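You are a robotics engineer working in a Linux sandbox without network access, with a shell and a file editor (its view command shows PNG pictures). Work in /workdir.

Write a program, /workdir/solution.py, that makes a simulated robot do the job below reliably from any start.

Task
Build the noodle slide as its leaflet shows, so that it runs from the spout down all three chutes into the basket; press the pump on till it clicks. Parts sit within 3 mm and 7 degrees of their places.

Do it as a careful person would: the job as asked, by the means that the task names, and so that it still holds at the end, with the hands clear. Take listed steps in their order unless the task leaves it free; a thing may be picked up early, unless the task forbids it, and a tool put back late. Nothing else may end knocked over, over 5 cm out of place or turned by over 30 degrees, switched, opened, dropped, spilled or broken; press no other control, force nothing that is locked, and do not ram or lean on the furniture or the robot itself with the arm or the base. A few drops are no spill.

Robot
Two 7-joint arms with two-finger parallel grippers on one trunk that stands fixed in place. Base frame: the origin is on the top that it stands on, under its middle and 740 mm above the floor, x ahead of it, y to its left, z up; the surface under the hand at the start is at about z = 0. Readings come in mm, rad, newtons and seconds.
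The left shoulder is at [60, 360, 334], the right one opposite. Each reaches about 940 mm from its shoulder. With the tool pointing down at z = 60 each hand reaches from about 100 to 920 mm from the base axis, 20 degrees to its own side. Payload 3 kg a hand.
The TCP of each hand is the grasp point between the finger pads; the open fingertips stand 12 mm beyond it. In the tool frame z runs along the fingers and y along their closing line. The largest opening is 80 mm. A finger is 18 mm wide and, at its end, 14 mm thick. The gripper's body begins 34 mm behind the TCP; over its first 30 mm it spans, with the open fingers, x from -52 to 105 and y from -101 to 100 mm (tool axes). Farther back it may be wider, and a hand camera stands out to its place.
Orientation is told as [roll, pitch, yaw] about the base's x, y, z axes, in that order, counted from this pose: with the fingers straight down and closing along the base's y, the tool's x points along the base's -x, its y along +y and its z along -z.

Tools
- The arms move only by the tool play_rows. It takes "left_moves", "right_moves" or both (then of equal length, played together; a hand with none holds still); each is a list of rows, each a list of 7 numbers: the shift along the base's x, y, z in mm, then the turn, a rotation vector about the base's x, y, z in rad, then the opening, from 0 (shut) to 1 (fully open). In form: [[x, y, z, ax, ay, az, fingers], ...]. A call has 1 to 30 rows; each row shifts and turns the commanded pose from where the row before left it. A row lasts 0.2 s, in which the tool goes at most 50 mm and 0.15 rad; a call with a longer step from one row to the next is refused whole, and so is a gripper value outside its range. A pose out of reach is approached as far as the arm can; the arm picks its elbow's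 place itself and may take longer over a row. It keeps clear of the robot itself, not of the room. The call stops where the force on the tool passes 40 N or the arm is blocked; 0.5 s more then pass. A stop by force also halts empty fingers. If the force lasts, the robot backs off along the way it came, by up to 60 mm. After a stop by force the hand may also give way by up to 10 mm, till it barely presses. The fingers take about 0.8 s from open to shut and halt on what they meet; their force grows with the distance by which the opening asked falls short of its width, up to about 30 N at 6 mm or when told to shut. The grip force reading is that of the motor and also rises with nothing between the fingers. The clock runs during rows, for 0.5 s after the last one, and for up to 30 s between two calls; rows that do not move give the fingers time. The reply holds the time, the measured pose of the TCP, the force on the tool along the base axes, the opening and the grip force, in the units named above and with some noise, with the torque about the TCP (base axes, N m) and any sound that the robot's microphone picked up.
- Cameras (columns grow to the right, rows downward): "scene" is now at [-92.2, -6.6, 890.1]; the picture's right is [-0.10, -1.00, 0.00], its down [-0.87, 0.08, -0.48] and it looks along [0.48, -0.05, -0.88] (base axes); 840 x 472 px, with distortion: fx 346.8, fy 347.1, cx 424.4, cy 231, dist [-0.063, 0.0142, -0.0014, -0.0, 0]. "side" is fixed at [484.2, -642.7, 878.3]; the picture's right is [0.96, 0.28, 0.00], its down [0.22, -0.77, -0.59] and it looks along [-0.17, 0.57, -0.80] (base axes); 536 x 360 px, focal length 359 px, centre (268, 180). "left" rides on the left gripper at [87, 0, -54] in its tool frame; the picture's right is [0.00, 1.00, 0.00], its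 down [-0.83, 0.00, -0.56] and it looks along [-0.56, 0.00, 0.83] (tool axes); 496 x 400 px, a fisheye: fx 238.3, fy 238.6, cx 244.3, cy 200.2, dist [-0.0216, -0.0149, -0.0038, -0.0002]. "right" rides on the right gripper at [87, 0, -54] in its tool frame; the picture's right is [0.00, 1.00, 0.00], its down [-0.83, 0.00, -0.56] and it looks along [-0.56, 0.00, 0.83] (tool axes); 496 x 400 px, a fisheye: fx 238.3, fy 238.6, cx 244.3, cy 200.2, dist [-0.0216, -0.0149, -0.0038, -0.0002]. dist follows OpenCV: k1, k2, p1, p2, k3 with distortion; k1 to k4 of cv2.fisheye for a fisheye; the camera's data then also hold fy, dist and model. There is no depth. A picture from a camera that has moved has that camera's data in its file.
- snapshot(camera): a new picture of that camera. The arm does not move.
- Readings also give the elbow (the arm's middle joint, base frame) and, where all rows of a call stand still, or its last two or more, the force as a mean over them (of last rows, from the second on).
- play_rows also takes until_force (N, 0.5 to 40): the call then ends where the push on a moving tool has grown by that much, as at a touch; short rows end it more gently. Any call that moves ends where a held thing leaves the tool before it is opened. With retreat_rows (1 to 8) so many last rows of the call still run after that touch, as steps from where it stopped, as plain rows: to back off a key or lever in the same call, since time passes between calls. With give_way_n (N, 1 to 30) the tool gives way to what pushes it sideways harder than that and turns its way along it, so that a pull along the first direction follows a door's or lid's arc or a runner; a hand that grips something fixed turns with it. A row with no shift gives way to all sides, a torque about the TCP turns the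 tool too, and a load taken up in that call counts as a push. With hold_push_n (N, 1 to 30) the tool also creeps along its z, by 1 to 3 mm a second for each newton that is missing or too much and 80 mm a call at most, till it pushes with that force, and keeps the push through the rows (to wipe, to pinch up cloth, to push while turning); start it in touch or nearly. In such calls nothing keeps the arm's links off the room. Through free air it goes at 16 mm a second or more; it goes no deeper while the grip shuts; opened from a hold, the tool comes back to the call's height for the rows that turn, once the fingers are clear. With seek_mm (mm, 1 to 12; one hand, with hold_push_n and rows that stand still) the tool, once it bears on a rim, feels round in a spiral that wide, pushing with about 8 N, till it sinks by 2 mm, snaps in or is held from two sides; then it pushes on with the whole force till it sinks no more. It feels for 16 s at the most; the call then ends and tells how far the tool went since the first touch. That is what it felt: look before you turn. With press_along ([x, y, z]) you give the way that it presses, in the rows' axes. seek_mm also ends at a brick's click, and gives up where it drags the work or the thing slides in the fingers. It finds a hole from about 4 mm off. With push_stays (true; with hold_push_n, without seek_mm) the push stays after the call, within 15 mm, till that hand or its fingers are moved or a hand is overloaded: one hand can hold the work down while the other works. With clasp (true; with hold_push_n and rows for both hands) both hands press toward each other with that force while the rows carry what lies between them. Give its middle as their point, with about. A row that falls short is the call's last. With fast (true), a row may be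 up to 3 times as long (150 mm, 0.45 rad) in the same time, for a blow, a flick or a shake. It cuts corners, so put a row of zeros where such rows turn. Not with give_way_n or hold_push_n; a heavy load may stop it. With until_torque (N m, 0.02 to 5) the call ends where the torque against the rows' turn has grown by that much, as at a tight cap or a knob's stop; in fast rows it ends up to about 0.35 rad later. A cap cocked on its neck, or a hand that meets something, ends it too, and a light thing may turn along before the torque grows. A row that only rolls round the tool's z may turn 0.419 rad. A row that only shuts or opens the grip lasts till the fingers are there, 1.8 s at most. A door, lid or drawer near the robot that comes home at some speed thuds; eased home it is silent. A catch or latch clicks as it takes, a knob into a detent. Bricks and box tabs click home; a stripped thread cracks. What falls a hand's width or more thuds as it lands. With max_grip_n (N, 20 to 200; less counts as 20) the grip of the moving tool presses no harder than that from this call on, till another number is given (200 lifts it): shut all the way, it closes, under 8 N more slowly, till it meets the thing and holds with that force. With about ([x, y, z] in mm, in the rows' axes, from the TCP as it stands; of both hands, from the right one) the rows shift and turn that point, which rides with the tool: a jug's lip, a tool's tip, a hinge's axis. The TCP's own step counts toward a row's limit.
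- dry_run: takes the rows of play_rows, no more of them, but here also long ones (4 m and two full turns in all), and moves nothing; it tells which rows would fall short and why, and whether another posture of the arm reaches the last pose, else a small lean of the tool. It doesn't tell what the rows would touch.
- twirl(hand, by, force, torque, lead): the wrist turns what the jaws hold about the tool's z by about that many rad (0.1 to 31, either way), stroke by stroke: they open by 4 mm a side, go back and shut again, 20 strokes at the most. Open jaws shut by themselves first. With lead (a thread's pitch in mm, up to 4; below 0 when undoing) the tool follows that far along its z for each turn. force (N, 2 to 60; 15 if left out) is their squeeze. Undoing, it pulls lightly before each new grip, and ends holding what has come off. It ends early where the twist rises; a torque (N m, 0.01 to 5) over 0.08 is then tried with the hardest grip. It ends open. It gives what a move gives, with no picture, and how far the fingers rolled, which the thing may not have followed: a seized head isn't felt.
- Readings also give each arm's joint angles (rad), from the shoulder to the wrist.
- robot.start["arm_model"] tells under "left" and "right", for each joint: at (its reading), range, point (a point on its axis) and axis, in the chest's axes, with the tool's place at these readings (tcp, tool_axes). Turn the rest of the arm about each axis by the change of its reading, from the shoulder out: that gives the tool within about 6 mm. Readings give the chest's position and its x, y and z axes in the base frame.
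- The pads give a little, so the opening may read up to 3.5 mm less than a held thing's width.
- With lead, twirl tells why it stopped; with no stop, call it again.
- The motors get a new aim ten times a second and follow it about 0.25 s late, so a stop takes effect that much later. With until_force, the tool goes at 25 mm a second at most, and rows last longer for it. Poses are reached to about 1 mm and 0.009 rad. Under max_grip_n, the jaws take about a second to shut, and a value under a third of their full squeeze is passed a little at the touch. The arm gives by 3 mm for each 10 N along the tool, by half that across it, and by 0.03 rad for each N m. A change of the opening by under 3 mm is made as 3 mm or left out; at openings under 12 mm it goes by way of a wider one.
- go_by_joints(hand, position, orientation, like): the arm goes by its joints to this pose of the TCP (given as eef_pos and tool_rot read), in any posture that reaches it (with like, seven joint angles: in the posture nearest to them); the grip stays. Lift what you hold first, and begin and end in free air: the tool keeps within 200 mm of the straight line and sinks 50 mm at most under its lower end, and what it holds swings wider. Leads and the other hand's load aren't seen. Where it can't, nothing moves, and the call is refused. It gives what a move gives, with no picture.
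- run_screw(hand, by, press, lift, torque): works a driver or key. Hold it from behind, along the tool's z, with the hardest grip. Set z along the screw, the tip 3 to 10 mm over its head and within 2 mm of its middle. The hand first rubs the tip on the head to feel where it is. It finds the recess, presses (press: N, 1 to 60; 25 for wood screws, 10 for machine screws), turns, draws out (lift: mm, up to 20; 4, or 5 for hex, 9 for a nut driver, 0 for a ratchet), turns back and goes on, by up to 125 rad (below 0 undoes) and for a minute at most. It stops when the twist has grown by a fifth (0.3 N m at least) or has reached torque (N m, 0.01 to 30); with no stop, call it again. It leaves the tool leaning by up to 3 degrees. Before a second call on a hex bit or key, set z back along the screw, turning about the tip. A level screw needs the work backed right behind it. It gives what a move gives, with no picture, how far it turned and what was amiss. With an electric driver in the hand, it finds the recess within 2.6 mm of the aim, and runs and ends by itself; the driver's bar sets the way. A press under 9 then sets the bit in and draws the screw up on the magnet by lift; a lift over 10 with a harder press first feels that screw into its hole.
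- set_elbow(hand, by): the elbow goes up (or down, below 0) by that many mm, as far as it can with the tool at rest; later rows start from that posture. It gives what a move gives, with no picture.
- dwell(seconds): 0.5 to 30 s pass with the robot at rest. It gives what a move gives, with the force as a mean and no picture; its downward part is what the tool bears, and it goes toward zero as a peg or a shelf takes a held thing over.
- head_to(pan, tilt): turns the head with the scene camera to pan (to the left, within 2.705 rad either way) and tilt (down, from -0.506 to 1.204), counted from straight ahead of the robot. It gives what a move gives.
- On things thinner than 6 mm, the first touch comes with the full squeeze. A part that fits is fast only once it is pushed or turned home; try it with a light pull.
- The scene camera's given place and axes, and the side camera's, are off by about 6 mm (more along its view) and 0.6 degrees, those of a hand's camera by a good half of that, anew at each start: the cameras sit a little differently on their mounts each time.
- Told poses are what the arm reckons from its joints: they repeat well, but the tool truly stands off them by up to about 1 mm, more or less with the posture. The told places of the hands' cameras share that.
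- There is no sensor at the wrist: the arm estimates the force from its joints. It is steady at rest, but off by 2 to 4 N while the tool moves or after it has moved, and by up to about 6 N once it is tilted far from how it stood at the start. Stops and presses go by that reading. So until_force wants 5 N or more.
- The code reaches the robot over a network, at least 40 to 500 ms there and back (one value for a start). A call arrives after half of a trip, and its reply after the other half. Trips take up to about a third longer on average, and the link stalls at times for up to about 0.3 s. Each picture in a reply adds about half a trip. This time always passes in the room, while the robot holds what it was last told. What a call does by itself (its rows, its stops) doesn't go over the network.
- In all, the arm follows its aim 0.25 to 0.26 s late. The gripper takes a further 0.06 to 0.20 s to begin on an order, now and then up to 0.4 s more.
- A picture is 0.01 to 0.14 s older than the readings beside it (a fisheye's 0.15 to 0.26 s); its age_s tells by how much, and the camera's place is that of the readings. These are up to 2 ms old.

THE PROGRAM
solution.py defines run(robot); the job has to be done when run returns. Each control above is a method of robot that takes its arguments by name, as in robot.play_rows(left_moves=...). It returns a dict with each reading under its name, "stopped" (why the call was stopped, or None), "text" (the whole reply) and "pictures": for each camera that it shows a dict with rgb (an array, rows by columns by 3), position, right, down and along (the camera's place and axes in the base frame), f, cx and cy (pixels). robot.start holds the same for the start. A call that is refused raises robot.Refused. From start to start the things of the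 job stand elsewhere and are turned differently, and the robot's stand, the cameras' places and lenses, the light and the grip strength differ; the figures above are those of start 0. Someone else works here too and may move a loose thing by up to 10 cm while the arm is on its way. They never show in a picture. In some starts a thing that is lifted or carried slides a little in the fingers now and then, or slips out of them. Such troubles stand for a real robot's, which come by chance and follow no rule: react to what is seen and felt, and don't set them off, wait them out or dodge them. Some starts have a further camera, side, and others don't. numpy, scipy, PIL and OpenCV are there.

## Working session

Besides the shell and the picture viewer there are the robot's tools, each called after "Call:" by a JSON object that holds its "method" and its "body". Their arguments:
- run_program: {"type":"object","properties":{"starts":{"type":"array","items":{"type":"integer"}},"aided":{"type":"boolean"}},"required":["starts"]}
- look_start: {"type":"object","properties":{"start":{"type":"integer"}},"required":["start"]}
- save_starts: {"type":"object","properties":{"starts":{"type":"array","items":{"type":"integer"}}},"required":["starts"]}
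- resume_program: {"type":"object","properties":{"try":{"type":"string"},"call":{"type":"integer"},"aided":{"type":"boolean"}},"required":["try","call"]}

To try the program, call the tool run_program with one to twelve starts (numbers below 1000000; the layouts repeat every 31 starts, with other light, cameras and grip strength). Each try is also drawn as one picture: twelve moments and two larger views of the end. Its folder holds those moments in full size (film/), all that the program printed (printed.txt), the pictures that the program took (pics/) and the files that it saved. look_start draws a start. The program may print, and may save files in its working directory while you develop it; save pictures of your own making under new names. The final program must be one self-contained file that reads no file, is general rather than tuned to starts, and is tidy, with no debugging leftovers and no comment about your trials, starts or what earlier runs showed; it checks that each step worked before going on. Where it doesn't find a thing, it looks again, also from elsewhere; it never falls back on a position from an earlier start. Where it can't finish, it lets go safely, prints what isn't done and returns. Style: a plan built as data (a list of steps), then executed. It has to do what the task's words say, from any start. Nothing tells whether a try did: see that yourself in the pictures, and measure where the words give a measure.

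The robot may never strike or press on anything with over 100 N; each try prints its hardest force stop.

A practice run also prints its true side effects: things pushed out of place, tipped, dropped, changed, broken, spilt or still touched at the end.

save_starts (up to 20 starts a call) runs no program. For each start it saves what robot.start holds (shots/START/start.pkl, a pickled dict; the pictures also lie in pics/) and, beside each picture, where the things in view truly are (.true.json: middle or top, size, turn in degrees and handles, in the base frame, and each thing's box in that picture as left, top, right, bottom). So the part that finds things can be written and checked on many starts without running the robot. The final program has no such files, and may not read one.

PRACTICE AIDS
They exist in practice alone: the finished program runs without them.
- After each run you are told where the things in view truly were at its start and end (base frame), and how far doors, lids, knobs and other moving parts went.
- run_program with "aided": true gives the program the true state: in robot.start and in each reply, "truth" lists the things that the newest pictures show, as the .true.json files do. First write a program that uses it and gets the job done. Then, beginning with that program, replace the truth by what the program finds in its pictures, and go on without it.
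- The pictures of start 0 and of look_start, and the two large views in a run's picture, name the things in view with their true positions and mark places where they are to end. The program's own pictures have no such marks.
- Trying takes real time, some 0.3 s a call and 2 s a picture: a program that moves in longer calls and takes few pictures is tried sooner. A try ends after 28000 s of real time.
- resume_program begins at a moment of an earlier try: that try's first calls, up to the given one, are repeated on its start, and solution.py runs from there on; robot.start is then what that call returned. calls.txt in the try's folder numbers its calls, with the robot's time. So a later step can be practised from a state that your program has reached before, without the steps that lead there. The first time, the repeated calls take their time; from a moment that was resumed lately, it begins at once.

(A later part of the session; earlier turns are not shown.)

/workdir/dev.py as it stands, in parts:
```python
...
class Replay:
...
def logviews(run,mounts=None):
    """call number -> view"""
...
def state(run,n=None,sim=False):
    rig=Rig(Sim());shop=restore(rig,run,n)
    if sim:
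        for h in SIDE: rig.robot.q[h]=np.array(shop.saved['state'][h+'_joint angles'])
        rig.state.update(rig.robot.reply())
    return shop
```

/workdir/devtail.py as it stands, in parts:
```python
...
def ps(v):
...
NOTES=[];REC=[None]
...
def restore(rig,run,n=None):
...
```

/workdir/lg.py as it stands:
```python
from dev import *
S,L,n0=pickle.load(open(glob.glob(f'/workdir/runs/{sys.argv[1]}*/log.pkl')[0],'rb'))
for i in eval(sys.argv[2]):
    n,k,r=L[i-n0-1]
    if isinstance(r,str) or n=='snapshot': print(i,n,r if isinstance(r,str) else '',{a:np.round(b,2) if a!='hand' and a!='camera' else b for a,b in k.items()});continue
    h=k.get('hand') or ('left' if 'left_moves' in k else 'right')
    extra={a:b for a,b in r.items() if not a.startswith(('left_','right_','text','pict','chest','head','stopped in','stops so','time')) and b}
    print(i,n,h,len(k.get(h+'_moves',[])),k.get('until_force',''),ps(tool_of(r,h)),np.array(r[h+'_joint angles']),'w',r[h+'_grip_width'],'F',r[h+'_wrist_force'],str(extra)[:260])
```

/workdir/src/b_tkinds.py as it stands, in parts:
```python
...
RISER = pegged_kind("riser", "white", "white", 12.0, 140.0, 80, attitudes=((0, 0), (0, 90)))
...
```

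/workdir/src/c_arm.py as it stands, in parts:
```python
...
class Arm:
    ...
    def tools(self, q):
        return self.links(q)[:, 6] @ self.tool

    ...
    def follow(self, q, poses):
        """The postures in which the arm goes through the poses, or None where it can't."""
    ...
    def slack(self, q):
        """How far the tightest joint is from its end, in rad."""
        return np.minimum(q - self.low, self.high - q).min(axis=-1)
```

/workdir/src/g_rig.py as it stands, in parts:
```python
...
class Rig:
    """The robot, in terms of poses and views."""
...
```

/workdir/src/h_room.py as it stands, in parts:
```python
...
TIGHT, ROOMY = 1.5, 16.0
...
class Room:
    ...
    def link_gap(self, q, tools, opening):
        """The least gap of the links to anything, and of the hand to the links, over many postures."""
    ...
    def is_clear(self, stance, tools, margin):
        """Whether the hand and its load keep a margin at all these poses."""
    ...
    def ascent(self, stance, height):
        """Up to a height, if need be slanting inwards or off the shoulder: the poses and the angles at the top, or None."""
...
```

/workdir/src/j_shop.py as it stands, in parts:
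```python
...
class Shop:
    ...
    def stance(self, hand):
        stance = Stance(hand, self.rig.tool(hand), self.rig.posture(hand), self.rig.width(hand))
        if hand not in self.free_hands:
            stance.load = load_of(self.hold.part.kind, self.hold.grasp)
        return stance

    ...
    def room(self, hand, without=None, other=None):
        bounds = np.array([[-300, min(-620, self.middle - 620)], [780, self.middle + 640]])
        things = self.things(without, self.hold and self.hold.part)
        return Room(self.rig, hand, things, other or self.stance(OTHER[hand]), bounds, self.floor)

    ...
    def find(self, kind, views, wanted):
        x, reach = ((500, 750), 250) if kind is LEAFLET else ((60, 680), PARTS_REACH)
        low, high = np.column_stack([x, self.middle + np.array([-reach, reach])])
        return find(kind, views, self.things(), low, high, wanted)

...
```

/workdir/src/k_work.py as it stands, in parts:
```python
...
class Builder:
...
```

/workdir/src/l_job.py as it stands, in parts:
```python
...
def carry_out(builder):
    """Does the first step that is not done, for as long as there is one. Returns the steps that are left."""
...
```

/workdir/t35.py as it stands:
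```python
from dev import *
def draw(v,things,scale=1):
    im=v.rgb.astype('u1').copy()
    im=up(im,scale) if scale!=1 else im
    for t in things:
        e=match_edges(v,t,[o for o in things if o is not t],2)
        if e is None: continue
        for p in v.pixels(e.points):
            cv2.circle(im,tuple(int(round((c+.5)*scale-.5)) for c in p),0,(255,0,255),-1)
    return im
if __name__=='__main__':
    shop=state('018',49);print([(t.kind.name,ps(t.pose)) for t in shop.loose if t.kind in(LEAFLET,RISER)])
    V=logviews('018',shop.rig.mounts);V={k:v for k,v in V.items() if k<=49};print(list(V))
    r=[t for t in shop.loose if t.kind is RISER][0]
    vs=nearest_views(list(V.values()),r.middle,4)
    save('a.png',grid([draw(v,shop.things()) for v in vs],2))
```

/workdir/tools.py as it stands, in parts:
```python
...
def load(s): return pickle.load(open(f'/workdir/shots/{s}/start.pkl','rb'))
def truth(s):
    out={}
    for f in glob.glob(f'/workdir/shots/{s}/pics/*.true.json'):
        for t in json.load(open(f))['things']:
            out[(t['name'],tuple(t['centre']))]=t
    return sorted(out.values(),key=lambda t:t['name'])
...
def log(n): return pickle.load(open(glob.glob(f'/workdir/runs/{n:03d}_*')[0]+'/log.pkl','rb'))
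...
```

View /workdir/tmp/a.png

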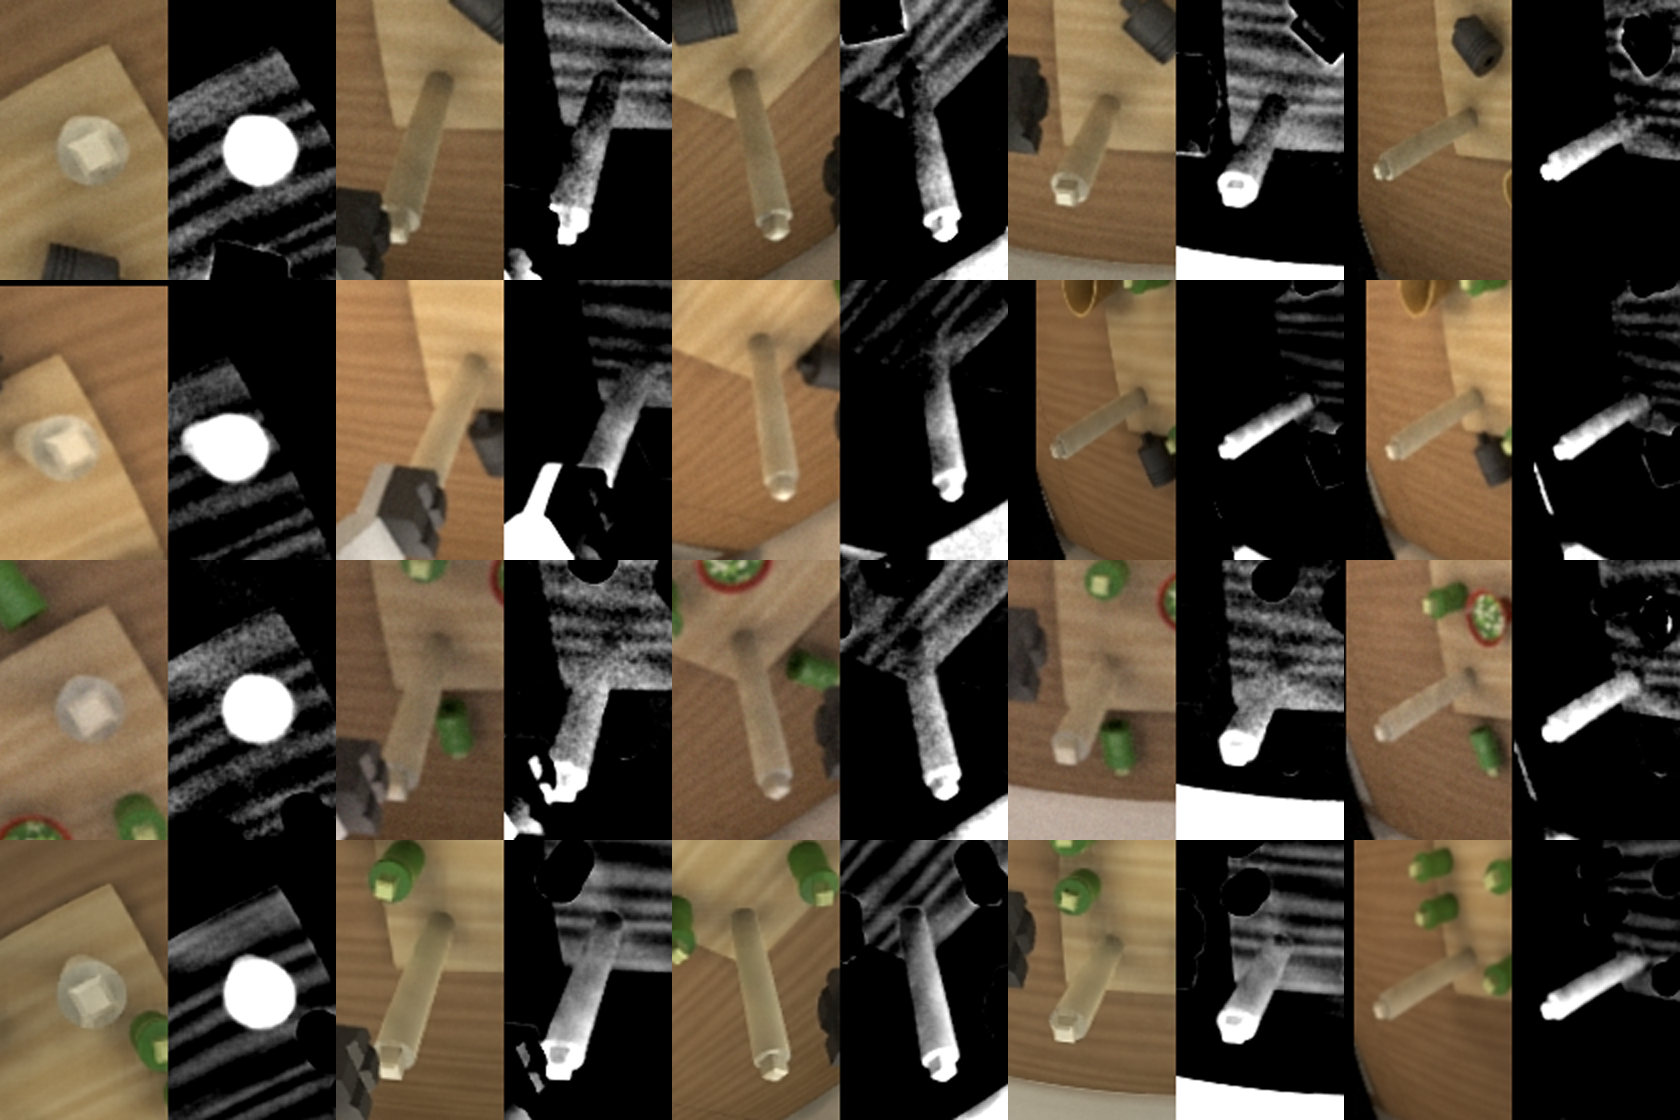

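```bash
cd /workdir; export OMP_NUM_THREADS=1 OPENBLAS_NUM_THREADS=1; cat > u5.py <<'E'
import dev
from dev import *
for run in sys.argv[1:]:
    shop=state(run);V=logviews(run,shop.rig.mounts);V=[v for k,v in V.items() if k<=49 and v.cam!='scene']
    shop.loose=[t for t in shop.loose if t.kind is not RISER];dev.DEBUG=True;print(run)
    print([ps(t.pose) for t in shop.find(RISER,V,1)])
E
python u5.py 020_start32 020_start58 020_start44 020_start42; python - <<'E'
import tools
for s in range(31):
    print(s,[(t['centre'],t.get('size')) for t in tools.truth(s) if 'riser' in t['name']][:1],[(t['centre']) for t in tools.truth(s) if 'basin' in t['name']][:1])
E
```

```text
020_start32
    riser 0.47 0.46 [652. -76.   6.] 7
    riser 0.42 0.42 [633. 319.   7.] 7
    riser 0.35 0.31 [643. -77.   7.] 7
    riser 0.31 0.36 [665. 321.   9.] 7
    riser 0.28 0.09 [ 524. -473.   12.] 5
    riser 0.26 0.25 [609. -79.  80.] 7
[]
020_start58
    riser 0.46 0.4 [630. -72.  10.] 7
    riser 0.39 0.43 [629. 324.   7.] 7
    riser 0.33 0.32 [671. 325.   8.] 7
    riser 0.32 0.4 [638. -72.  11.] 7
    riser 0.3 0.13 [627. -47.  10.] 7
    riser 0.3 0.34 [648. -72.  10.] 7
[]
020_start44
    riser 0.4 0.42 [648. 243.   7.] 7
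    riser 0.39 0.39 [ 634. -153.    6.] 7
    riser 0.32 0.38 [ 640. -154.    9.] 7
    riser 0.31 0.38 [669. 243.   8.] 7
    riser 0.31 0.12 [ 648. -135.   28.] 7
    riser 0.3 0.3 [ 465. -305.   86.] 6
['(465.3 -305.3 9.1 y4.3 t0.1)']
020_start42
    riser 0.36 0.34 [654. 204.  10.] 7
    riser 0.28 0.36 [ 655. -195.   15.] 7
    riser 0.28 0.35 [ 457. -300.   85.] 6
['(456.8 -300.2 8.5 y0.8 t0.0)']
0 [([465.0, -405.0, 85.0], [24.0, 24.0, 154.0])] [[367.0, -2.0, 25.0]]
1 [([465.0, -305.0, 85.0], [24.0, 24.0, 154.0])] [[388.0, 103.0, 25.0]]
2 [([465.0, -205.0, 85.0], [24.0, 24.0, 154.0])] [[357.0, 196.0, 25.0]]
3 [([465.0, -405.0, 85.0], [24.0, 24.0, 154.0])] [[355.0, -10.0, 25.0]]
4 [([465.0, -205.0, 85.0], [24.0, 24.0, 154.0])] [[355.0, 190.0, 25.0]]
5 [([465.0, -305.0, 85.0], [24.0, 24.0, 154.0])] [[323.0, 93.0, 25.0]]
6 [([465.0, -305.0, 85.0], [24.0, 24.0, 154.0])] [[378.0, 106.0, 25.0]]
7 [([465.0, -405.0, 85.0], [24.0, 24.0, 154.0])] [[369.0, -5.0, 25.0]]
8 [([465.0, -205.0, 85.0], [24.0, 24.0, 154.0])] [[360.0, 195.0, 25.0]]
9 [([465.0, -255.0, 85.0], [24.0, 24.0, 154.0])] [[339.0, 153.0, 25.0]]
10 [([465.0, -205.0, 85.0], [24.0, 24.0, 154.0])] [[380.0, 173.0, 25.0]]
11 [([457.0, -300.0, 85.0], [24.0, 24.0, 154.0])] [[366.0, 94.0, 25.0]]
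12 [([465.0, -305.0, 85.0], [24.0, 24.0, 154.0])] [[367.0, 74.0, 25.0]]
13 [([465.0, -305.0, 85.0], [24.0, 24.0, 154.0])] [[363.0, 100.0, 25.0]]
14 [([457.0, -319.0, 85.0], [24.0, 24.0, 154.0])] [[350.0, 95.0, 25.0]]
15 [([465.0, -405.0, 85.0], [24.0, 24.0, 154.0])] [[376.0, -31.0, 25.0]]
16 [([465.0, -405.0, 85.0], [24.0, 24.0, 154.0])] [[390.0, -4.0, 25.0]]
17 [([459.0, -304.0, 85.0], [24.0, 24.0, 154.0])] [[317.0, 82.0, 25.0]]
18 [([465.0, -105.0, 85.0], [24.0, 24.0, 154.0])] [[388.0, 282.0, 25.0]]
19 [([465.0, -105.0, 85.0], [24.0, 24.0, 154.0])] [[329.0, 259.0, 25.0]]
20 [([465.0, -305.0, 85.0], [24.0, 24.0, 154.0])] [[312.0, 100.0, 25.0]]
21 [([465.0, -405.0, 85.0], [24.0, 24.0, 154.0])] [[303.0, -14.0, 25.0]]
22 [([465.0, -405.0, 85.0], [24.0, 24.0, 154.0])] [[343.0, -6.0, 25.0]]
23 [([464.0, -224.0, 85.0], [24.0, 24.0, 154.0])] [[343.0, 194.0, 25.0]]
24 [([465.0, -205.0, 85.0], [24.0, 24.0, 154.0])] [[345.0, 200.0, 25.0]]
25 [([465.0, -255.0, 85.0], [24.0, 24.0, 154.0])] [[321.0, 135.0, 25.0]]
26 [([415.0, -255.0, 85.0], [24.0, 24.0, 154.0])] [[291.0, 150.0, 25.0]]
27 [([465.0, -305.0, 85.0], [24.0, 24.0, 154.0])] [[349.0, 105.0, 25.0]]
28 [([465.0, -205.0, 85.0], [24.0, 24.0, 154.0])] [[373.0, 175.0, 25.0]]
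29 [([464.0, -301.0, 85.0], [24.0, 24.0, 154.0])] [[375.0, 86.0, 25.0]]
30 [([445.0, -427.0, 85.0], [24.0, 24.0, 154.0])] [[374.0, -28.0, 25.0]]
```

```bash
cd /workdir; f(){ awk -v a=$2 -v b=$3 '$1>=a && $1<=b' runs/020_start$1/notes.txt | cut -c1-140; }; f 67 93 109 | grep -v "^1[01][0-9] [a-z]* ("; f 67 151 180 |grep -v "^1[0-9][0-9] [a-z]* ("; f 67 302 700
```

```text
93    basin seen <-0.1 -0.0 0.3|0.0 0.1 -0.0> 0.34
93    placed <0.3 0.1 0.2|0.1 0.3 0.2> 0.38 [38.0 38.0 34.0 12.0]
93 STEP fit pump (black post) 0
93 effort 1
93 pick right (311.6 -354.7 28.6 y26.0 t90.5) (323.8 -350.8 34.4 y26.8 t21.4) 75.00
98    loose seen <1.5 -3.1 0.1|0.9 -1.6 2.6> 0.34 3.68
98 TROUBLE the pump is not where it was
109 STEP fit pump (black post) 0
109 effort 1
109 pick right (313.3 -358.1 28.4 y34.4 t90.2) (325.6 -354.3 34.5 y26.9 t21.3) 75.00
151 STEP fit joint (first green post) 0
151 pick left (210.9 -104.0 8.0 y-110.2 t0.0) (210.9 -104.0 43.5 y114.8 t0.0) 0.00
157    loose seen <0.5 0.2 0.6|0.2 -0.4 1.0> 0.25 0.17
157 pick left (210.9 -104.1 8.0 y-70.0 t0.0) (211.0 -104.1 43.5 y155.0 t0.0) 0.00
159    loose seen <-0.3 -0.2 -0.1|-0.0 0.1 0.4> 0.34 0.22
162    gripped joint 30.00 <-0.1 -0.3 -1.0|0.1 0.0 0.3> [0.3 -0.8 0.3]
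164    held seen (-3.5 -0.1 17.6 y-28.3 t11.6) 0.22 19
164 deliver left (259.6 43.4 89.7 y111.4 t11.6)
166    held seen (5.6 3.6 3.9 y33.4 t11.5) 0.34 19
166    basin seen <0.9 -1.0 -0.5|-0.0 -0.0 0.3> 0.28
166 TROUBLE the joint has slid in the fingers
180    basin seen <-0.3 -0.1 -0.3|-0.1 0.0 0.1> 0.27
180 STEP fit joint (first green post) 0
302    basin seen <-0.1 -0.5 0.1|-0.0 0.0 -0.2> 0.31
302    placed <0.2 -0.5 0.6|0.4 -0.1 -0.6> 0.31 [31.0 31.0 18.0 14.0]
302 STEP fit joint (third green post) 2
302 pick left (265.0 -338.1 7.9 y22.8 t0.0) (265.0 -338.1 43.4 y-37.2 t0.0) 0.00
303 TROUBLE the left hand ended 78 mm and 2 degrees short (None)
319 STEP fit joint (third green post) 2
319 pick left (265.0 -338.1 7.9 y22.8 t0.0) (265.0 -338.1 43.4 y-127.2 t0.0) 0.00
324    loose seen <-0.1 0.3 0.4|0.2 0.0 -0.5> 0.38 0.29
324 joint (264.9 -338.1 8.0 y22.5 t0.0) 0.40 6
327    gripped joint 29.70 <-0.4 -0.1 0.6|-0.0 0.3 0.0> [0.4 -0.7 0.0]
329    held seen <0.6 -0.1 -1.3|0.0 -0.1 0.7> 0.39 1
329 deliver left (391.8 96.6 153.4 y-53.1 t0.4)
331    held seen <-0.3 -0.1 0.2|0.0 0.2 3.3> 0.36 1
331    basin seen <0.1 1.1 -0.3|-0.0 0.0 0.1> 0.25
334    stop: stopped in row 7 (left hand): the force on the tool changed by as much as was asked; the c
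334    lowered [0.5 -0.1 12.0 -0.0 -0.0 0.2] [-0.2 -0.4 -0.6]
336    placed <-0.1 0.1 1.5|0.1 -0.1 -0.2> 0.30 [29.0 30.0 18.0 14.0]
339    basin seen <0.1 0.7 -0.1|-0.0 0.0 0.1> 0.34
339    placed <-0.1 0.5 1.0|0.1 -0.2 -0.7> 0.29 [29.0 29.0 29.0 12.0]
339 STEP fit chute (third green post) 3
339 effort 2
339 pick right (229.4 398.4 8.0 y-109.6 t0.0) (245.3 393.2 44.7 y71.7 t30.4) 30.38
345    loose seen <0.9 0.2 -0.1|-0.3 0.2 -0.1> 0.42 0.85
345 chute (229.4 398.1 7.8 y-109.6 t0.0) 0.43 6
348    gripped chute 3.90 <-0.0 -0.5 0.6|-0.1 0.1 0.0> [1.1 0.8 1.9]
350    held seen <1.0 -0.5 -0.2|-0.6 -0.1 0.1> 0.39 1
350 deliver right (408.7 100.4 197.6 y96.9 t29.8)
351    stop: stopped in row 5 (right hand): the held thing left the tool; the commanded pose is now the
351    sound: heard thud
351 TROUBLE the right hand ended 295 mm and 19 degrees short (stopped in row 5 (right hand): the held thing left the tool; the commanded pos
366    basin seen <0.1 -0.4 0.5|-0.1 -0.0 -0.5> 0.24
366 chute (197.4 426.5 11.7 y-102.1 t20.8) 0.36 4
366 STEP fit chute (third green post) 3
366 pick left (197.4 426.5 11.7 y-102.1 t20.8) (202.4 461.5 46.3 y77.0 t45.6) 25.00
371    loose seen <0.0 0.2 0.5|-0.3 -0.2 -0.0> 0.45 0.33
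371 chute (197.7 426.5 12.1 y-102.2 t20.8) 0.39 5
374    gripped chute 38.60 <0.2 -0.0 0.7|0.2 0.1 -0.1> [1.6 -1.8 -1.4]
376    held seen <0.7 -0.1 -0.2|-0.1 0.0 -0.1> 0.41 1
376 deliver left (390.7 117.4 205.6 y94.9 t25.1)
378    held seen <-0.0 -0.0 0.2|0.2 0.0 0.1> 0.44 1
378    basin seen <0.2 1.7 0.0|0.1 -0.0 0.8> 0.02
378 TROUBLE the basin is not where it was
390    basin seen <0.7 0.2 -1.1|-0.0 0.1 0.2> 0.23
390 STEP fit chute (third green post) 3
392 deliver left (390.8 116.8 204.7 y95.2 t25.0)
394    held seen <1.1 -0.0 -2.6|0.7 5.0 0.3> 0.44 19
394    basin seen <-1.1 2.1 1.0|0.1 -0.1 0.3> 0.01
394 TROUBLE the basin is not where it was
406    basin seen <0.2 -0.2 0.2|0.0 -0.0 -0.0> 0.23
406 STEP fit chute (third green post) 3
408 deliver left (390.6 116.7 202.1 y95.3 t20.0)
410    held seen <0.3 -0.0 -0.2|0.3 2.5 0.2> 0.45 1
410    basin seen <-0.7 1.5 0.9|0.1 -0.0 0.2> 0.05
410 TROUBLE the basin is not where it was
422    basin seen <-0.2 0.1 -0.1|-0.0 0.0 0.1> 0.23
422 STEP fit chute (third green post) 3
424 deliver left (294.5 -162.1 48.8 y-44.7 t17.5)
425 aside (279.3 -147.1 8.0 y135.0 t0.0)
431    stop: stopped in row 17 (left hand): the force on the tool changed by as much as was asked; the 
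431    lowered [0.2 0.1 -2.8 -0.1 0.1 0.2] [0.2 -1.7 0.3]
449    basin seen <-0.2 -0.7 0.7|0.1 -0.1 -0.1> 0.28
449 chute (275.2 -142.2 7.7 y135.6 t0.0) 0.42 4
449 pick left (275.2 -142.2 7.7 y135.6 t0.0) (275.1 -142.2 51.0 y135.6 t5.0) 5.00
453    loose seen <-0.5 0.0 0.1|0.1 0.1 -0.2> 0.51 0.40
453 chute (275.4 -142.4 7.7 y135.5 t0.0) 0.44 5
456    gripped chute 38.40 <0.4 -0.1 0.8|-0.1 0.1 0.1> [1.6 -0.5 -0.9]
458    held seen <0.4 -0.1 -0.2|-0.3 0.0 0.2> 0.48 1
458 deliver left (391.8 96.2 204.0 y-84.9 t5.1)
460    held seen <-0.0 -0.0 0.0|0.1 -0.0 0.0> 0.47 1
460    basin seen <-0.5 1.4 -0.1|0.1 -0.0 0.1> 0.39
463    lowered [0.5 -0.3 0.5 -0.1 -0.0 -0.2] [-0.6 0.6 2.9]
466    basin seen <-0.0 -1.2 0.0|-0.0 0.0 0.1> 0.30
466    placed <-0.0 0.5 -0.3|-1.2 0.2 -0.3> 0.46 [46.0 35.0 35.0 36.0]
466 STEP fit riser (black post) 1
466 pick right (465.4 -305.0 8.1 y-0.5 t0.0) (465.4 -305.1 141.6 y-0.5 t0.0) 0.00
471    loose seen <-0.2 0.2 0.3|-0.0 -0.2 -0.1> 0.38 0.41
471 riser (465.3 -304.9 8.0 y0.1 t0.0) 0.37 6
474    gripped riser 24.10 <-0.3 -0.2 1.0|-0.2 -0.0 0.0> [0.1 0.2 3.3]
476    held seen <1.1 -0.2 -1.0|-0.1 -0.0 -0.3> 0.35 1
476 deliver right (381.0 208.0 212.1 y93.5 t0.1)
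478    held seen <-0.1 -0.0 0.1|0.0 -0.2 -0.0> 0.37 1
478    basin seen <1.1 1.5 0.4|-0.0 0.0 -0.3> 0.31
484    lowered [0.2 1.0 1.4 0.1 0.2 -0.4] [-0.8 -1.5 7.1]
487    basin seen <0.0 0.4 -0.5|0.0 -0.0 0.6> 0.30
487    placed <-0.0 -0.1 0.6|0.1 0.1 -0.3> 0.30 [30.0 30.0 20.0 19.0]
487 STEP fit spout (black post) 2
487 pick left (333.0 531.5 8.0 y173.6 t0.0) (333.0 531.5 36.0 y173.6 t0.0) 0.00
493    loose seen <-0.5 -0.3 -0.0|-0.8 0.6 -0.0> 0.25 0.38
493 spout (333.1 531.5 8.0 y173.8 t0.0) 0.35 6
496    gripped spout 28.00 <-0.7 -0.3 0.4|-0.1 -0.3 -0.4> [-0.2 -1.1 -0.7]
498    held seen <-0.7 -0.4 -0.4|-0.3 3.1 -1.2> 0.18 19
498 TROUBLE no way is found to set down the spout
501 REFUSED go_by_joints it found no way there; nothing moved
503 REFUSED go_by_joints it found no way there; nothing moved
503 TROUBLE the left hand does not get to its resting place
505 REFUSED go_by_joints it found no way there; nothing moved
507 REFUSED go_by_joints it found no way there; nothing moved
507 TROUBLE the left hand does not get to its resting place
509 REFUSED go_by_joints it found no way there; nothing moved
511 REFUSED go_by_joints it found no way there; nothing moved
511 TROUBLE the left hand does not get to its resting place
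513 REFUSED go_by_joints it found no way there; nothing moved
515 REFUSED go_by_joints it found no way there; nothing moved
515 TROUBLE the left hand does not get to its resting place
517 REFUSED go_by_joints it found no way there; nothing moved
519 REFUSED go_by_joints it found no way there; nothing moved
519 TROUBLE the left hand does not get to its resting place
520    stop: stopped in row 14 (left hand): the held thing left the tool; the commanded pose is now the
520    sound: heard thud, thud
520 TROUBLE the left hand ended 119 mm and 31 degrees short (stopped in row 14 (left hand): the held thing left the tool; the commanded pose
533 spout (660.1 712.5 16.0 y-18.3 t92.8) 0.48 4
533 STEP fit spout (black post) 2
533 effort 4
533 pick left (660.1 712.5 16.0 y-18.3 t92.8) (659.5 700.7 21.5 y81.8 t26.3) 67.50
538    loose seen <0.4 -1.0 0.6|-3.0 -2.5 0.2> 0.33 0.74
538 spout (660.4 712.6 14.8 y-19.6 t90.1) 0.39 5
541    gripped spout 26.90 <-0.1 0.8 -0.6|-0.2 0.2 -0.1> [-0.1 -1.4 -1.3]
543    held seen (3.2 1.3 10.2 y-2.8 t26.2) 0.26 19
543 TROUBLE no way is found to set down the spout
543    blind climb left (659.2 701.2 76.5 y80.6 t23.7) [0.2 0.9 -0.7 1.7 0.2 0.6 0.9]
554    basin seen <-0.4 -1.7 0.0|-0.1 0.1 -0.3> 0.26
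554 STEP fit spout (black post) 2
556 deliver left (398.0 206.4 237.6 y2.8 t41.9)
558    held seen <1.2 0.6 -1.6|-1.6 -0.4 -1.0> 0.29 19
558    basin seen <-0.1 0.1 -0.0|0.1 0.0 0.3> 0.27
564    stop: stopped in row 9 (left hand): the force on the tool changed by as much as was asked; the c
564    lowered [2.8 0.1 8.8 0.1 -0.2 0.5] [0.8 -1.7 -0.4]
566    placed <0.2 0.3 -0.1|-0.9 -0.0 1.0> 0.12 [12.0 11.0 9.0 9.0]
569    held seen (-5.0 -2.2 -0.4 y6.8 t26.0) 0.24 19
569    basin seen <-0.1 0.0 0.0|0.0 -0.0 -0.3> 0.29
569 TROUBLE the spout has slid in the fingers
579    basin seen <0.2 0.1 -0.1|-0.0 -0.0 -0.0> 0.27
579 STEP fit spout (black post) 2
581 deliver left (392.6 207.4 236.6 y9.0 t16.3)
583    held seen <-0.1 0.5 -0.1|0.2 -0.7 -2.1> 0.24 19
583    basin seen <-0.3 0.4 -0.2|0.0 0.0 -0.1> 0.36
589    stop: stopped in row 5 (left hand): the force on the tool changed by as much as was asked; the c
589    lowered [-0.3 0.3 14.6 -0.3 -0.2 0.0] [0.3 -1.1 0.5]
591    placed <-0.8 -0.1 4.6|-0.2 -0.4 -1.0> 0.10 [9.0 10.0 9.0 10.0]
593 TROUBLE the spout has slipped out of the fingers
603    basin seen <-1.4 -2.6 -0.1|-0.2 -0.1 0.6> 0.25
603 search [370.0 93.7 20.0] spout
617    basin seen <-0.1 -0.1 0.1|0.1 0.1 0.2> 0.23
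617 search [220.0 -186.3 20.0] spout
628 search [220.0 373.7 20.0] spout
643    basin seen <0.0 0.3 0.5|-0.0 0.0 -0.1> 0.25
643 search [500.0 -186.3 20.0] spout
655    basin seen <0.4 0.8 0.4|0.0 -0.1 0.1> 0.39
655 search [500.0 373.7 20.0] spout
668    basin seen <0.2 0.2 -0.7|-0.0 0.1 -0.2> 0.26
668 search [170.0 93.7 20.0] spout
679    basin seen <-0.4 -0.5 -0.3|-0.0 0.1 0.0> 0.29
679 search [560.0 93.7 20.0] spout
690    basin seen <0.4 -0.0 1.1|-0.0 -0.1 0.1> 0.26
690 search [350.0 -386.3 20.0] spout
```

View /workdir/runs/020_start67/film.png

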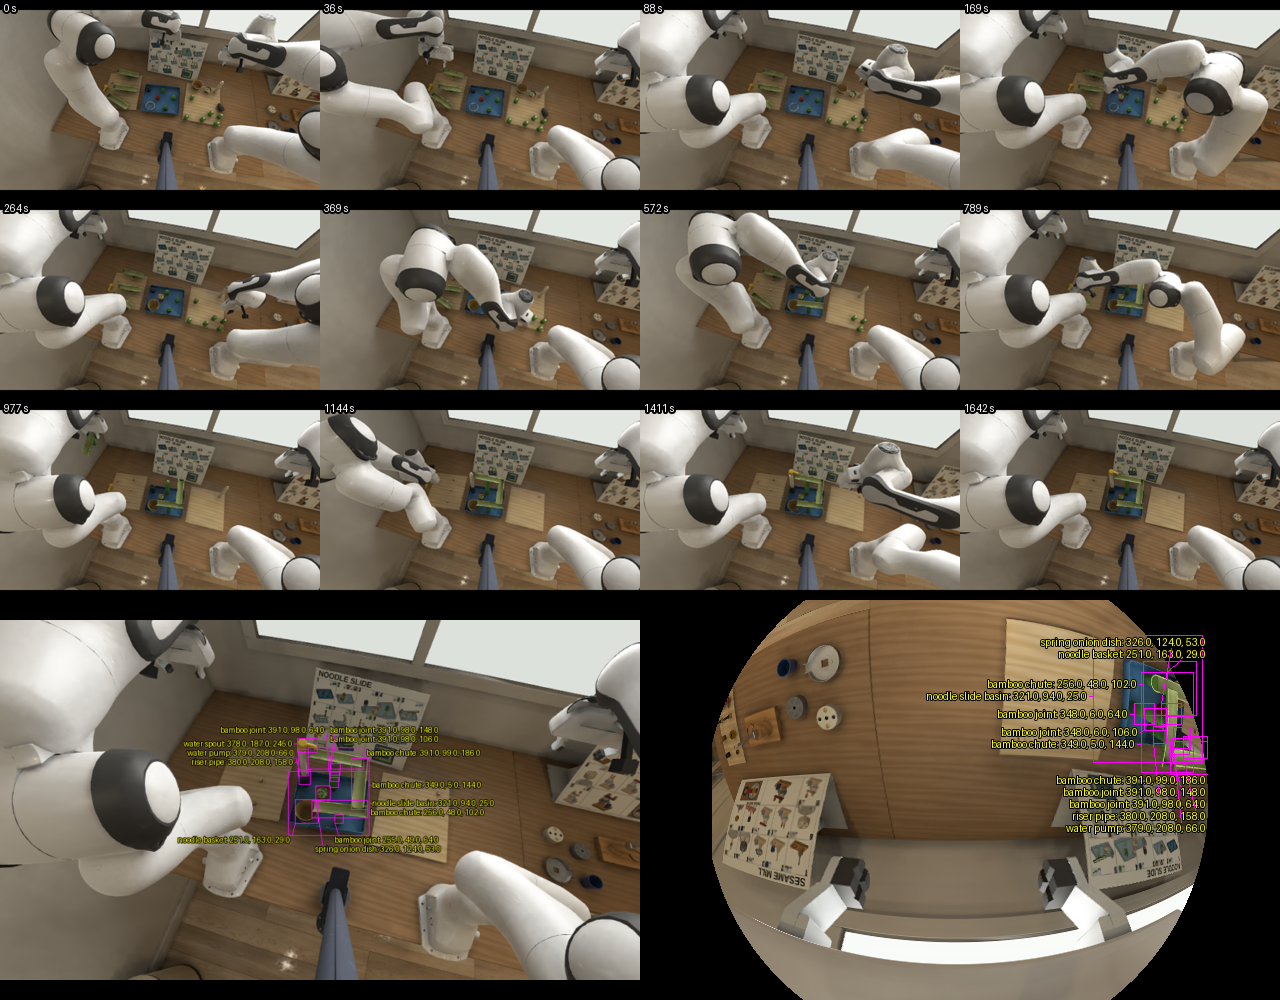

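```bash
cd /workdir; export OMP_NUM_THREADS=1 OPENBLAS_NUM_THREADS=1; cat why3.py; python lg.py 020_start67 "range(494,504)"; cat > rp.py <<'E'
from t35 import *
def replay(run,n,upto,hook=None):
    """runs the present code on the log from the state at STEP n, till call upto"""
    R=Replay(run);R.n=n-R.n0;R.log=R.log[:upto-R.n0]
    rig=Rig(R);shop=restore(rig,run,n);rig.state.update(shop.saved['state']);B=Builder(shop)
    try: carry_out(B)
    except SystemExit as e: print(e)
    return shop,B
E
cat > u6.py <<'E'
from rp import *
from why3 import *
shop,B=replay('020_start67',487,498)
print('\n'.join(NOTES[-4:]))
st=shop.stance('left');room=shop.room('left',without=shop.hold.part)
print(st.q,room.arm.slack(st.q),room.link_gap(st.q,[st.tool],st.opening),room.is_clear(st,[st.tool],TIGHT),room.arm.follow(st.q,[st.tool]),st.opening)
print(room.ascent(st,100) is not None,room.ascent(st,300) is not None)
E
python u6.py
```

```text
from why import *
def whyascent(room,stance,height):
    rise=max(0.0,height-stance.tool[2,3]);out=[]
    for share,straight in ((0,rise),(0.3,0.4*rise),(0.3,0),(0.6,0.4*rise),(0.6,0)):
        corner=raised(stance.tool,straight);top=shift(*(room.middle-place_of(stance.tool)[:2])*share,rise)@stance.tool
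        P=evenly([stance.tool,corner])+(evenly([corner,top]) if share else []);q=stance.q;why='clear?'
        for p in P:
            (q,),(ok,)=room.arm.solve(q,p,5)
            if not ok or room.arm.slack(q)<.03: why='z%.0f j%d'%(p[2,3],1+np.minimum(q-room.arm.low,room.arm.high-q).argmin()) if room.arm.slack(q)<.03 else 'z%.0f reach'%p[2,3];break
            if room.link_gap(q,[p],stance.opening)<=0: why='z%.0f '%p[2,3]+min(gaps(room,q,p,stance.opening).replace(' ','_').replace('_cl',' cl').replace('_fl',' fl').replace('_bn',' bn').replace('_fa',' fa').replace('_ow',' ow').replace('_ha',' ha').split(),key=lambda s:float(s.split('_')[1].split('(')[0]));break
        out.append(why)
    return out
def whyseat(pl,hand,grasp):
    room,o,out=pl.rooms[hand],grasp.opening,[]
    for seat in pl.seats:
        tool=seat@grasp.tool;going=[backed(tool,d) for d in (25,50,STAND_OFF)]
        G=[room.hand_gap(t,o) for t in (tool,raised(tool,20),raised(tool,HOVER),*going)]
        if min(G)<3: out.append('gap');continue
        (Q,),(ok,)=room.arm.postures(tool)
        if not ok.any(): out.append('noIK');continue
        if not room.postures(tool,o): q=max(Q[ok],key=lambda q:min(room.arm.slack(q)*100-6,room.link_gap(q,[tool],o)));out.append('links slack %.2f '%room.arm.slack(q)+gaps(room,q,tool,o));continue
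        out.append('ok' if pl.seatings(hand,grasp,180) else 'follow')
    return out
if __name__=='__main__':
    shop,B,st=upto(5,11);part=[p for p in shop.loose if p.kind is CHUTE][0];pl=Planner(shop,part,part.pose,shop.seats(st));print(ps(pl.seats[0]))
    for hand in SIDE:
        for g in all_grasps(CHUTE,False):
            if g.lean<40 and abs(g.tool[0,3])<25: print(hand,ps(pl.seats[0]@g.tool),whyseat(pl,hand,g))
    shop,B,st=upto(30,2);part=[p for p in shop.loose if p.kind is PUMP][0];pl=Planner(shop,part,part.pose,shop.seats(st))
    for p in pl.picks('right',False)[:6]:
        T=backed(part.pose@p.grasp.tool,STAND_OFF);print(ps(T),p.q,whyascent(pl.rooms['right'],Stance('right',T,p.q,p.grasp.opening),HIGH))
494 play_rows left 2  (332.5 531.6 96.0 y173.6 t0.2) [-2.43  0.31  1.62  2.9  -0.9   0.4  -3.2 ] w 41.4 F [-1.1, -0.6, -0.3] {"left joints allow a turn about the tool's z of": [0.0, -5.585]}
495 play_rows left 14 10 (332.5 531.8 35.6 y173.7 t0.3) [-1.55  0.34  0.7   2.8  -1.21  0.23 -2.93] w 41.4 F [-0.1, -0.9, -1.0] {"left joints allow a turn about the tool's z of": [0.698, -6.283]}
496 play_rows left 2  (332.5 531.9 35.6 y174.2 t0.3) [-1.55  0.34  0.69  2.8  -1.21  0.23 -2.92] w 28.0 F [-0.2, -1.1, -0.7] {"left joints allow a turn about the tool's z of": [0.698, -6.283]}
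497 play_rows left 12 15 (333.1 531.2 91.5 y174.1 t0.3) [-2.38  0.25  1.6   2.9  -0.81  0.35 -3.25] w 28.0 F [0.0, -0.1, -2.2] {"left joints allow a turn about the tool's z of": [0.0, -5.585]}
498 snapshot  {'camera': 'left'}
499 play_rows left 30  (379.2 511.5 450.1 y-0.4 t0.1) [-2.44  1.01  2.41  2.33 -0.61  1.67  0.18] w 28.0 F [0.3, -0.1, -1.5] {"left joints allow a turn about the tool's z of": [4.363, -2.094]}
500 play_rows left 2  (379.2 512.0 449.7 y0.1 t0.1) [-2.44  1.01  2.41  2.33 -0.61  1.66  0.19] w 28.0 F [0.4, -0.4, -1.4] {"left joints allow a turn about the tool's z of": [4.363, -2.094]}
501 go_by_joints REFUSED it found no way there; nothing moved {'hand': 'left', 'position': array([380.  , 511.95, 450.  ]), 'orientation': array([0., 0., 0.]), 'like': array([-0.44, -0.65,  0.  ,  2.38,  0.  ,  1.41, -0.44])}
502 play_rows left 2  (380.2 512.1 449.8 y0.1 t0.1) [-2.44  1.01  2.41  2.33 -0.61  1.66  0.19] w 28.0 F [0.4, -0.3, -1.6] {"left joints allow a turn about the tool's z of": [4.363, -2.094]}
503 go_by_joints REFUSED it found no way there; nothing moved {'hand': 'left', 'position': array([380.  , 511.95, 450.  ]), 'orientation': array([0., 0., 0.]), 'like': array([-0.44, -0.65,  0.  ,  2.38,  0.  ,  1.41, -0.44])}
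fit spout (black post): no way is found to set down the spout
log ends
493 spout (333.1 531.5 8.0 y173.8 t0.0) 0.35 6
496    gripped spout 28.00 <-0.7 -0.3 0.4|-0.1 -0.3 -0.4> [-0.2 -1.1 -0.7]
498    held seen <-0.7 -0.4 -0.4|-0.3 3.1 -1.2> 0.18 19
498 TROUBLE no way is found to set down the spout
[-2.38  0.25  1.6   2.9  -0.81  0.35 -3.25] 0.13287000000000004 68.26563008949847 True [[-2.38  0.25  1.6   2.9  -0.81  0.35 -3.24]] 28.0
True True
```

```bash
cd /workdir; export OMP_NUM_THREADS=1 OPENBLAS_NUM_THREADS=1; python lg.py 020_start67 "range(486,494)" | cut -c1-200; python lg.py 020_start67 "range(301,306)" | cut -c1-400;  python lg.py 020_start32 "range(318,334)" | cut -c1-150; python - <<'E'
from dev import *
print(ARMS['left'].low,ARMS['left'].high,ARMS['right'].low,ARMS['right'].high)
S,L,n0=pickle.load(open('runs/020_start67/log.pkl','rb'))
for i in (489,490,491,492): print(i,{k:np.round(v,2) for k,v in L[i-1][1].items() if k=='like'})
print(L[302][2]['text'][-900:])
E
```

```text
486 play_rows right 9  (384.1 206.8 281.1 y92.9 t0.4) [ 0.49  0.44  0.65  1.7  -0.29  1.1  -0.39] w 38.1 F [0.9, -0.5, 0.0] {"right joints allow a turn about the tool's z of": [2.618, -3.491]}
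487 snapshot  {'camera': 'right'}
488 play_rows right 4  (384.0 206.5 399.6 y92.8 t0.4) [ 0.49  0.37  0.68  1.49 -0.23  1.37 -0.43] w 38.1 F [0.3, 0.0, 0.0] {"right joints allow a turn about the tool's z of": [2.618, -3.491]}
489 go_by_joints right 0  (379.8 -450.2 450.1 y-0.1 t0.3) [-0.27 -0.72 -0.    2.42  0.    1.44 -0.27] w 38.1 F [0.7, 0.0, 1.5] {}
490 play_rows left 2  (380.1 512.9 449.9 y-0.2 t0.1) [-0.43 -0.65 -0.01  2.38 -0.01  1.41 -0.44] w 41.4 F [-0.1, -1.5, -0.7] {"left joints allow a turn about the tool's z of": [4.363, -3.665]}
491 go_by_joints left 0  (392.2 568.6 400.0 y173.6 t0.1) [-2.65  0.83  2.33  2.37 -0.57  1.44 -3.29] w 41.4 F [-1.0, -0.9, -1.3] {}
492 play_rows left 12  (333.1 531.9 105.7 y173.6 t0.2) [-2.51  0.38  1.7   2.9  -0.94  0.47 -3.17] w 41.4 F [-0.8, -0.7, 0.5] {"left joints allow a turn about the tool's z of": [0.0, -5.585]}
493 snapshot  {'camera': 'left'}
301 play_rows left 9  (380.4 112.4 179.8 y-51.7 t15.6) [ 0.02 -0.25  0.76  2.82  0.75  0.31 -0.81] w 44.5 F [1.1, -0.9, -0.6] {"left joints allow a turn about the tool's z of": [4.189, -3.142]}
302 snapshot  {'camera': 'left'}
303 play_rows left 19  (267.3 -329.9 190.5 y-38.6 t1.6) [ 0.88  0.74  0.52  1.45 -0.36  1.04  0.79] w 44.5 F [0.1, 0.8, 0.1] {'left hand out of reach, approached as far as the arm can': 'row 15 (row 15: the arm would meet the other arm; short by 11.0 mm and 0.035 rad)', "left joints allow a turn about the tool's z of": [4.712, 0.0]}
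304 play_rows left 9  (312.2 -183.5 399.2 y-38.7 t1.7) [ 0.58  0.13  0.58  1.75 -0.05  1.26  0.5 ] w 44.5 F [-0.6, -0.3, -0.7] {"left joints allow a turn about the tool's z of": [4.189, -1.571]}
305 go_by_joints left 0  (379.6 513.6 450.1 y-0.1 t0.1) [-0.43 -0.65 -0.01  2.38 -0.01  1.42 -0.44] w 44.5 F [0.8, -0.4, -0.1] {}
318 play_rows left 2  (403.1 124.9 76.0 y-28.7 t21.2) [ 0.27  0.21  0.31  2.62  0.93  0.38 -0.81] w 45.2 F [-0.9, 0.5, 0.2] {"left joints allow a turn
319 play_rows left 8  (402.9 125.1 99.9 y-28.7 t21.2) [ 0.28  0.13  0.29  2.65  0.87  0.43 -0.74] w 45.2 F [0.7, 0.3, 0.6] {"left joints allow a turn 
320 play_rows left 20  (379.6 522.8 450.1 y-0.2 t0.2) [-0.33 -0.64 -0.1   2.37 -0.07  1.41 -0.41] w 45.2 F [0.2, -0.8, 0.8] {"left joints allow a turn
321 go_by_joints right 0  (388.1 176.1 400.2 y-89.9 t4.1) [-0.11  0.61  1.44  1.65 -0.6   1.36 -3.32] w 80.0 F [-1.0, 0.3, -1.5] {}
322 play_rows right 7  (388.4 176.2 228.1 y-90.1 t4.0) [-0.03  0.74  1.22  1.88 -0.78  1.04 -3.22] w 80.0 F [0.2, 1.2, -0.1] {"right joints allow a tu
323 snapshot  {'camera': 'right'}
324 play_rows right 5  (388.5 175.6 400.5 y-90.1 t4.0) [-0.11  0.59  1.43  1.65 -0.58  1.36 -3.33] w 80.0 F [-0.6, 0.7, -2.1] {"right joints allow a t
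325 go_by_joints right 0  (315.2 103.1 400.0 y-0.2 t4.0) [ 0.93 -0.08  0.11  1.98  0.07  1.28  1.02] w 80.0 F [-0.8, 1.3, -2.0] {}
326 play_rows right 7  (314.5 102.2 228.4 y0.4 t4.0) [0.92 0.09 0.14 2.24 0.07 0.85 1.  ] w 80.0 F [-0.4, 2.2, -2.1] {"right joints allow a turn about
327 snapshot  {'camera': 'right'}
328 play_rows right 17  (388.2 29.4 228.6 y89.7 t3.9) [ 0.76  0.05  0.13  2.28 -0.06  0.86 -0.64] w 80.0 F [-2.4, 2.6, -0.1] {"right joints allow a tu
329 snapshot  {'camera': 'right'}
330 play_rows right 17  (461.8 102.3 228.6 y-180.0 t4.1) [ 0.73  0.28  0.14  1.98 -0.13  0.83 -2.19] w 80.0 F [-1.7, 0.2, -0.3] {"right joints allow a
331 snapshot  {'camera': 'right'}
332 play_rows right 5  (461.6 102.2 400.1 y-180.0 t4.1) [ 0.7   0.13  0.18  1.74 -0.08  1.23 -2.24] w 80.0 F [-1.4, 0.8, -1.3] {"right joints allow a 
333 go_by_joints right 0  (379.8 -449.7 449.8 y-0.1 t0.2) [-0.27 -0.72 -0.    2.42  0.    1.44 -0.27] w 80.0 F [-0.8, 0.1, -0.1] {}
[-2.86 -1.73 -2.86  0.1  -2.86 -0.58 -3.65] [2.86 1.73 2.86 3.04 2.86 3.12 2.08] [-2.86 -1.73 -2.86  0.1  -2.86 -0.58 -3.65] [2.86 1.73 2.86 3.04 2.86 3.12 2.08]
489 {'like': array([-0.27, -0.72, -0.  ,  2.43, -0.  ,  1.44, -0.27])}
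490 {}
491 {'like': array([-2.76,  0.75,  2.4 ,  2.38, -0.49,  1.38, -3.37])}
492 {}
ool_rot: [-0.028, 0.005, -0.674]
left_wrist_force: [0.1, 0.8, 0.1]
left_wrist_torque: [-0.3, 0.13, -0.22]
left_grip_width: 44.5
left_gripper_force: 0.1
left_joint angles: [0.883, 0.738, 0.515, 1.452, -0.365, 1.037, 0.792]
left_elbow: [196.9, 129.1, 519.1]
left hand out of reach, approached as far as the arm can: row 15 (row 15: the arm would meet the other arm; short by 11.0 mm and 0.035 rad)
right_eef_pos: [380.0, -450.1, 449.8]
right_tool_rot: [-0.002, 0.0, -0.002]
right_wrist_force: [-0.4, -0.6, 0.5]
right_wrist_torque: [0.16, -0.1, -0.11]
right_grip_width: 54.6
right_gripper_force: 0.1
right_joint angles: [-0.276, -0.724, 0.002, 2.426, 0.0, 1.438, -0.272]
right_elbow: [-81.9, -319.9, 625.1]
left joints allow a turn about the tool's z of: [4.712, 0.0]
chest position: [0.1, 0.0, 334.0]
chest axes: [[1.0, -0.0001, 0.0], [0.0001, 1.0, 0.0], [0.0, 0.0, 1.0]]
head pan, tilt: [0.248, 1.098]
```

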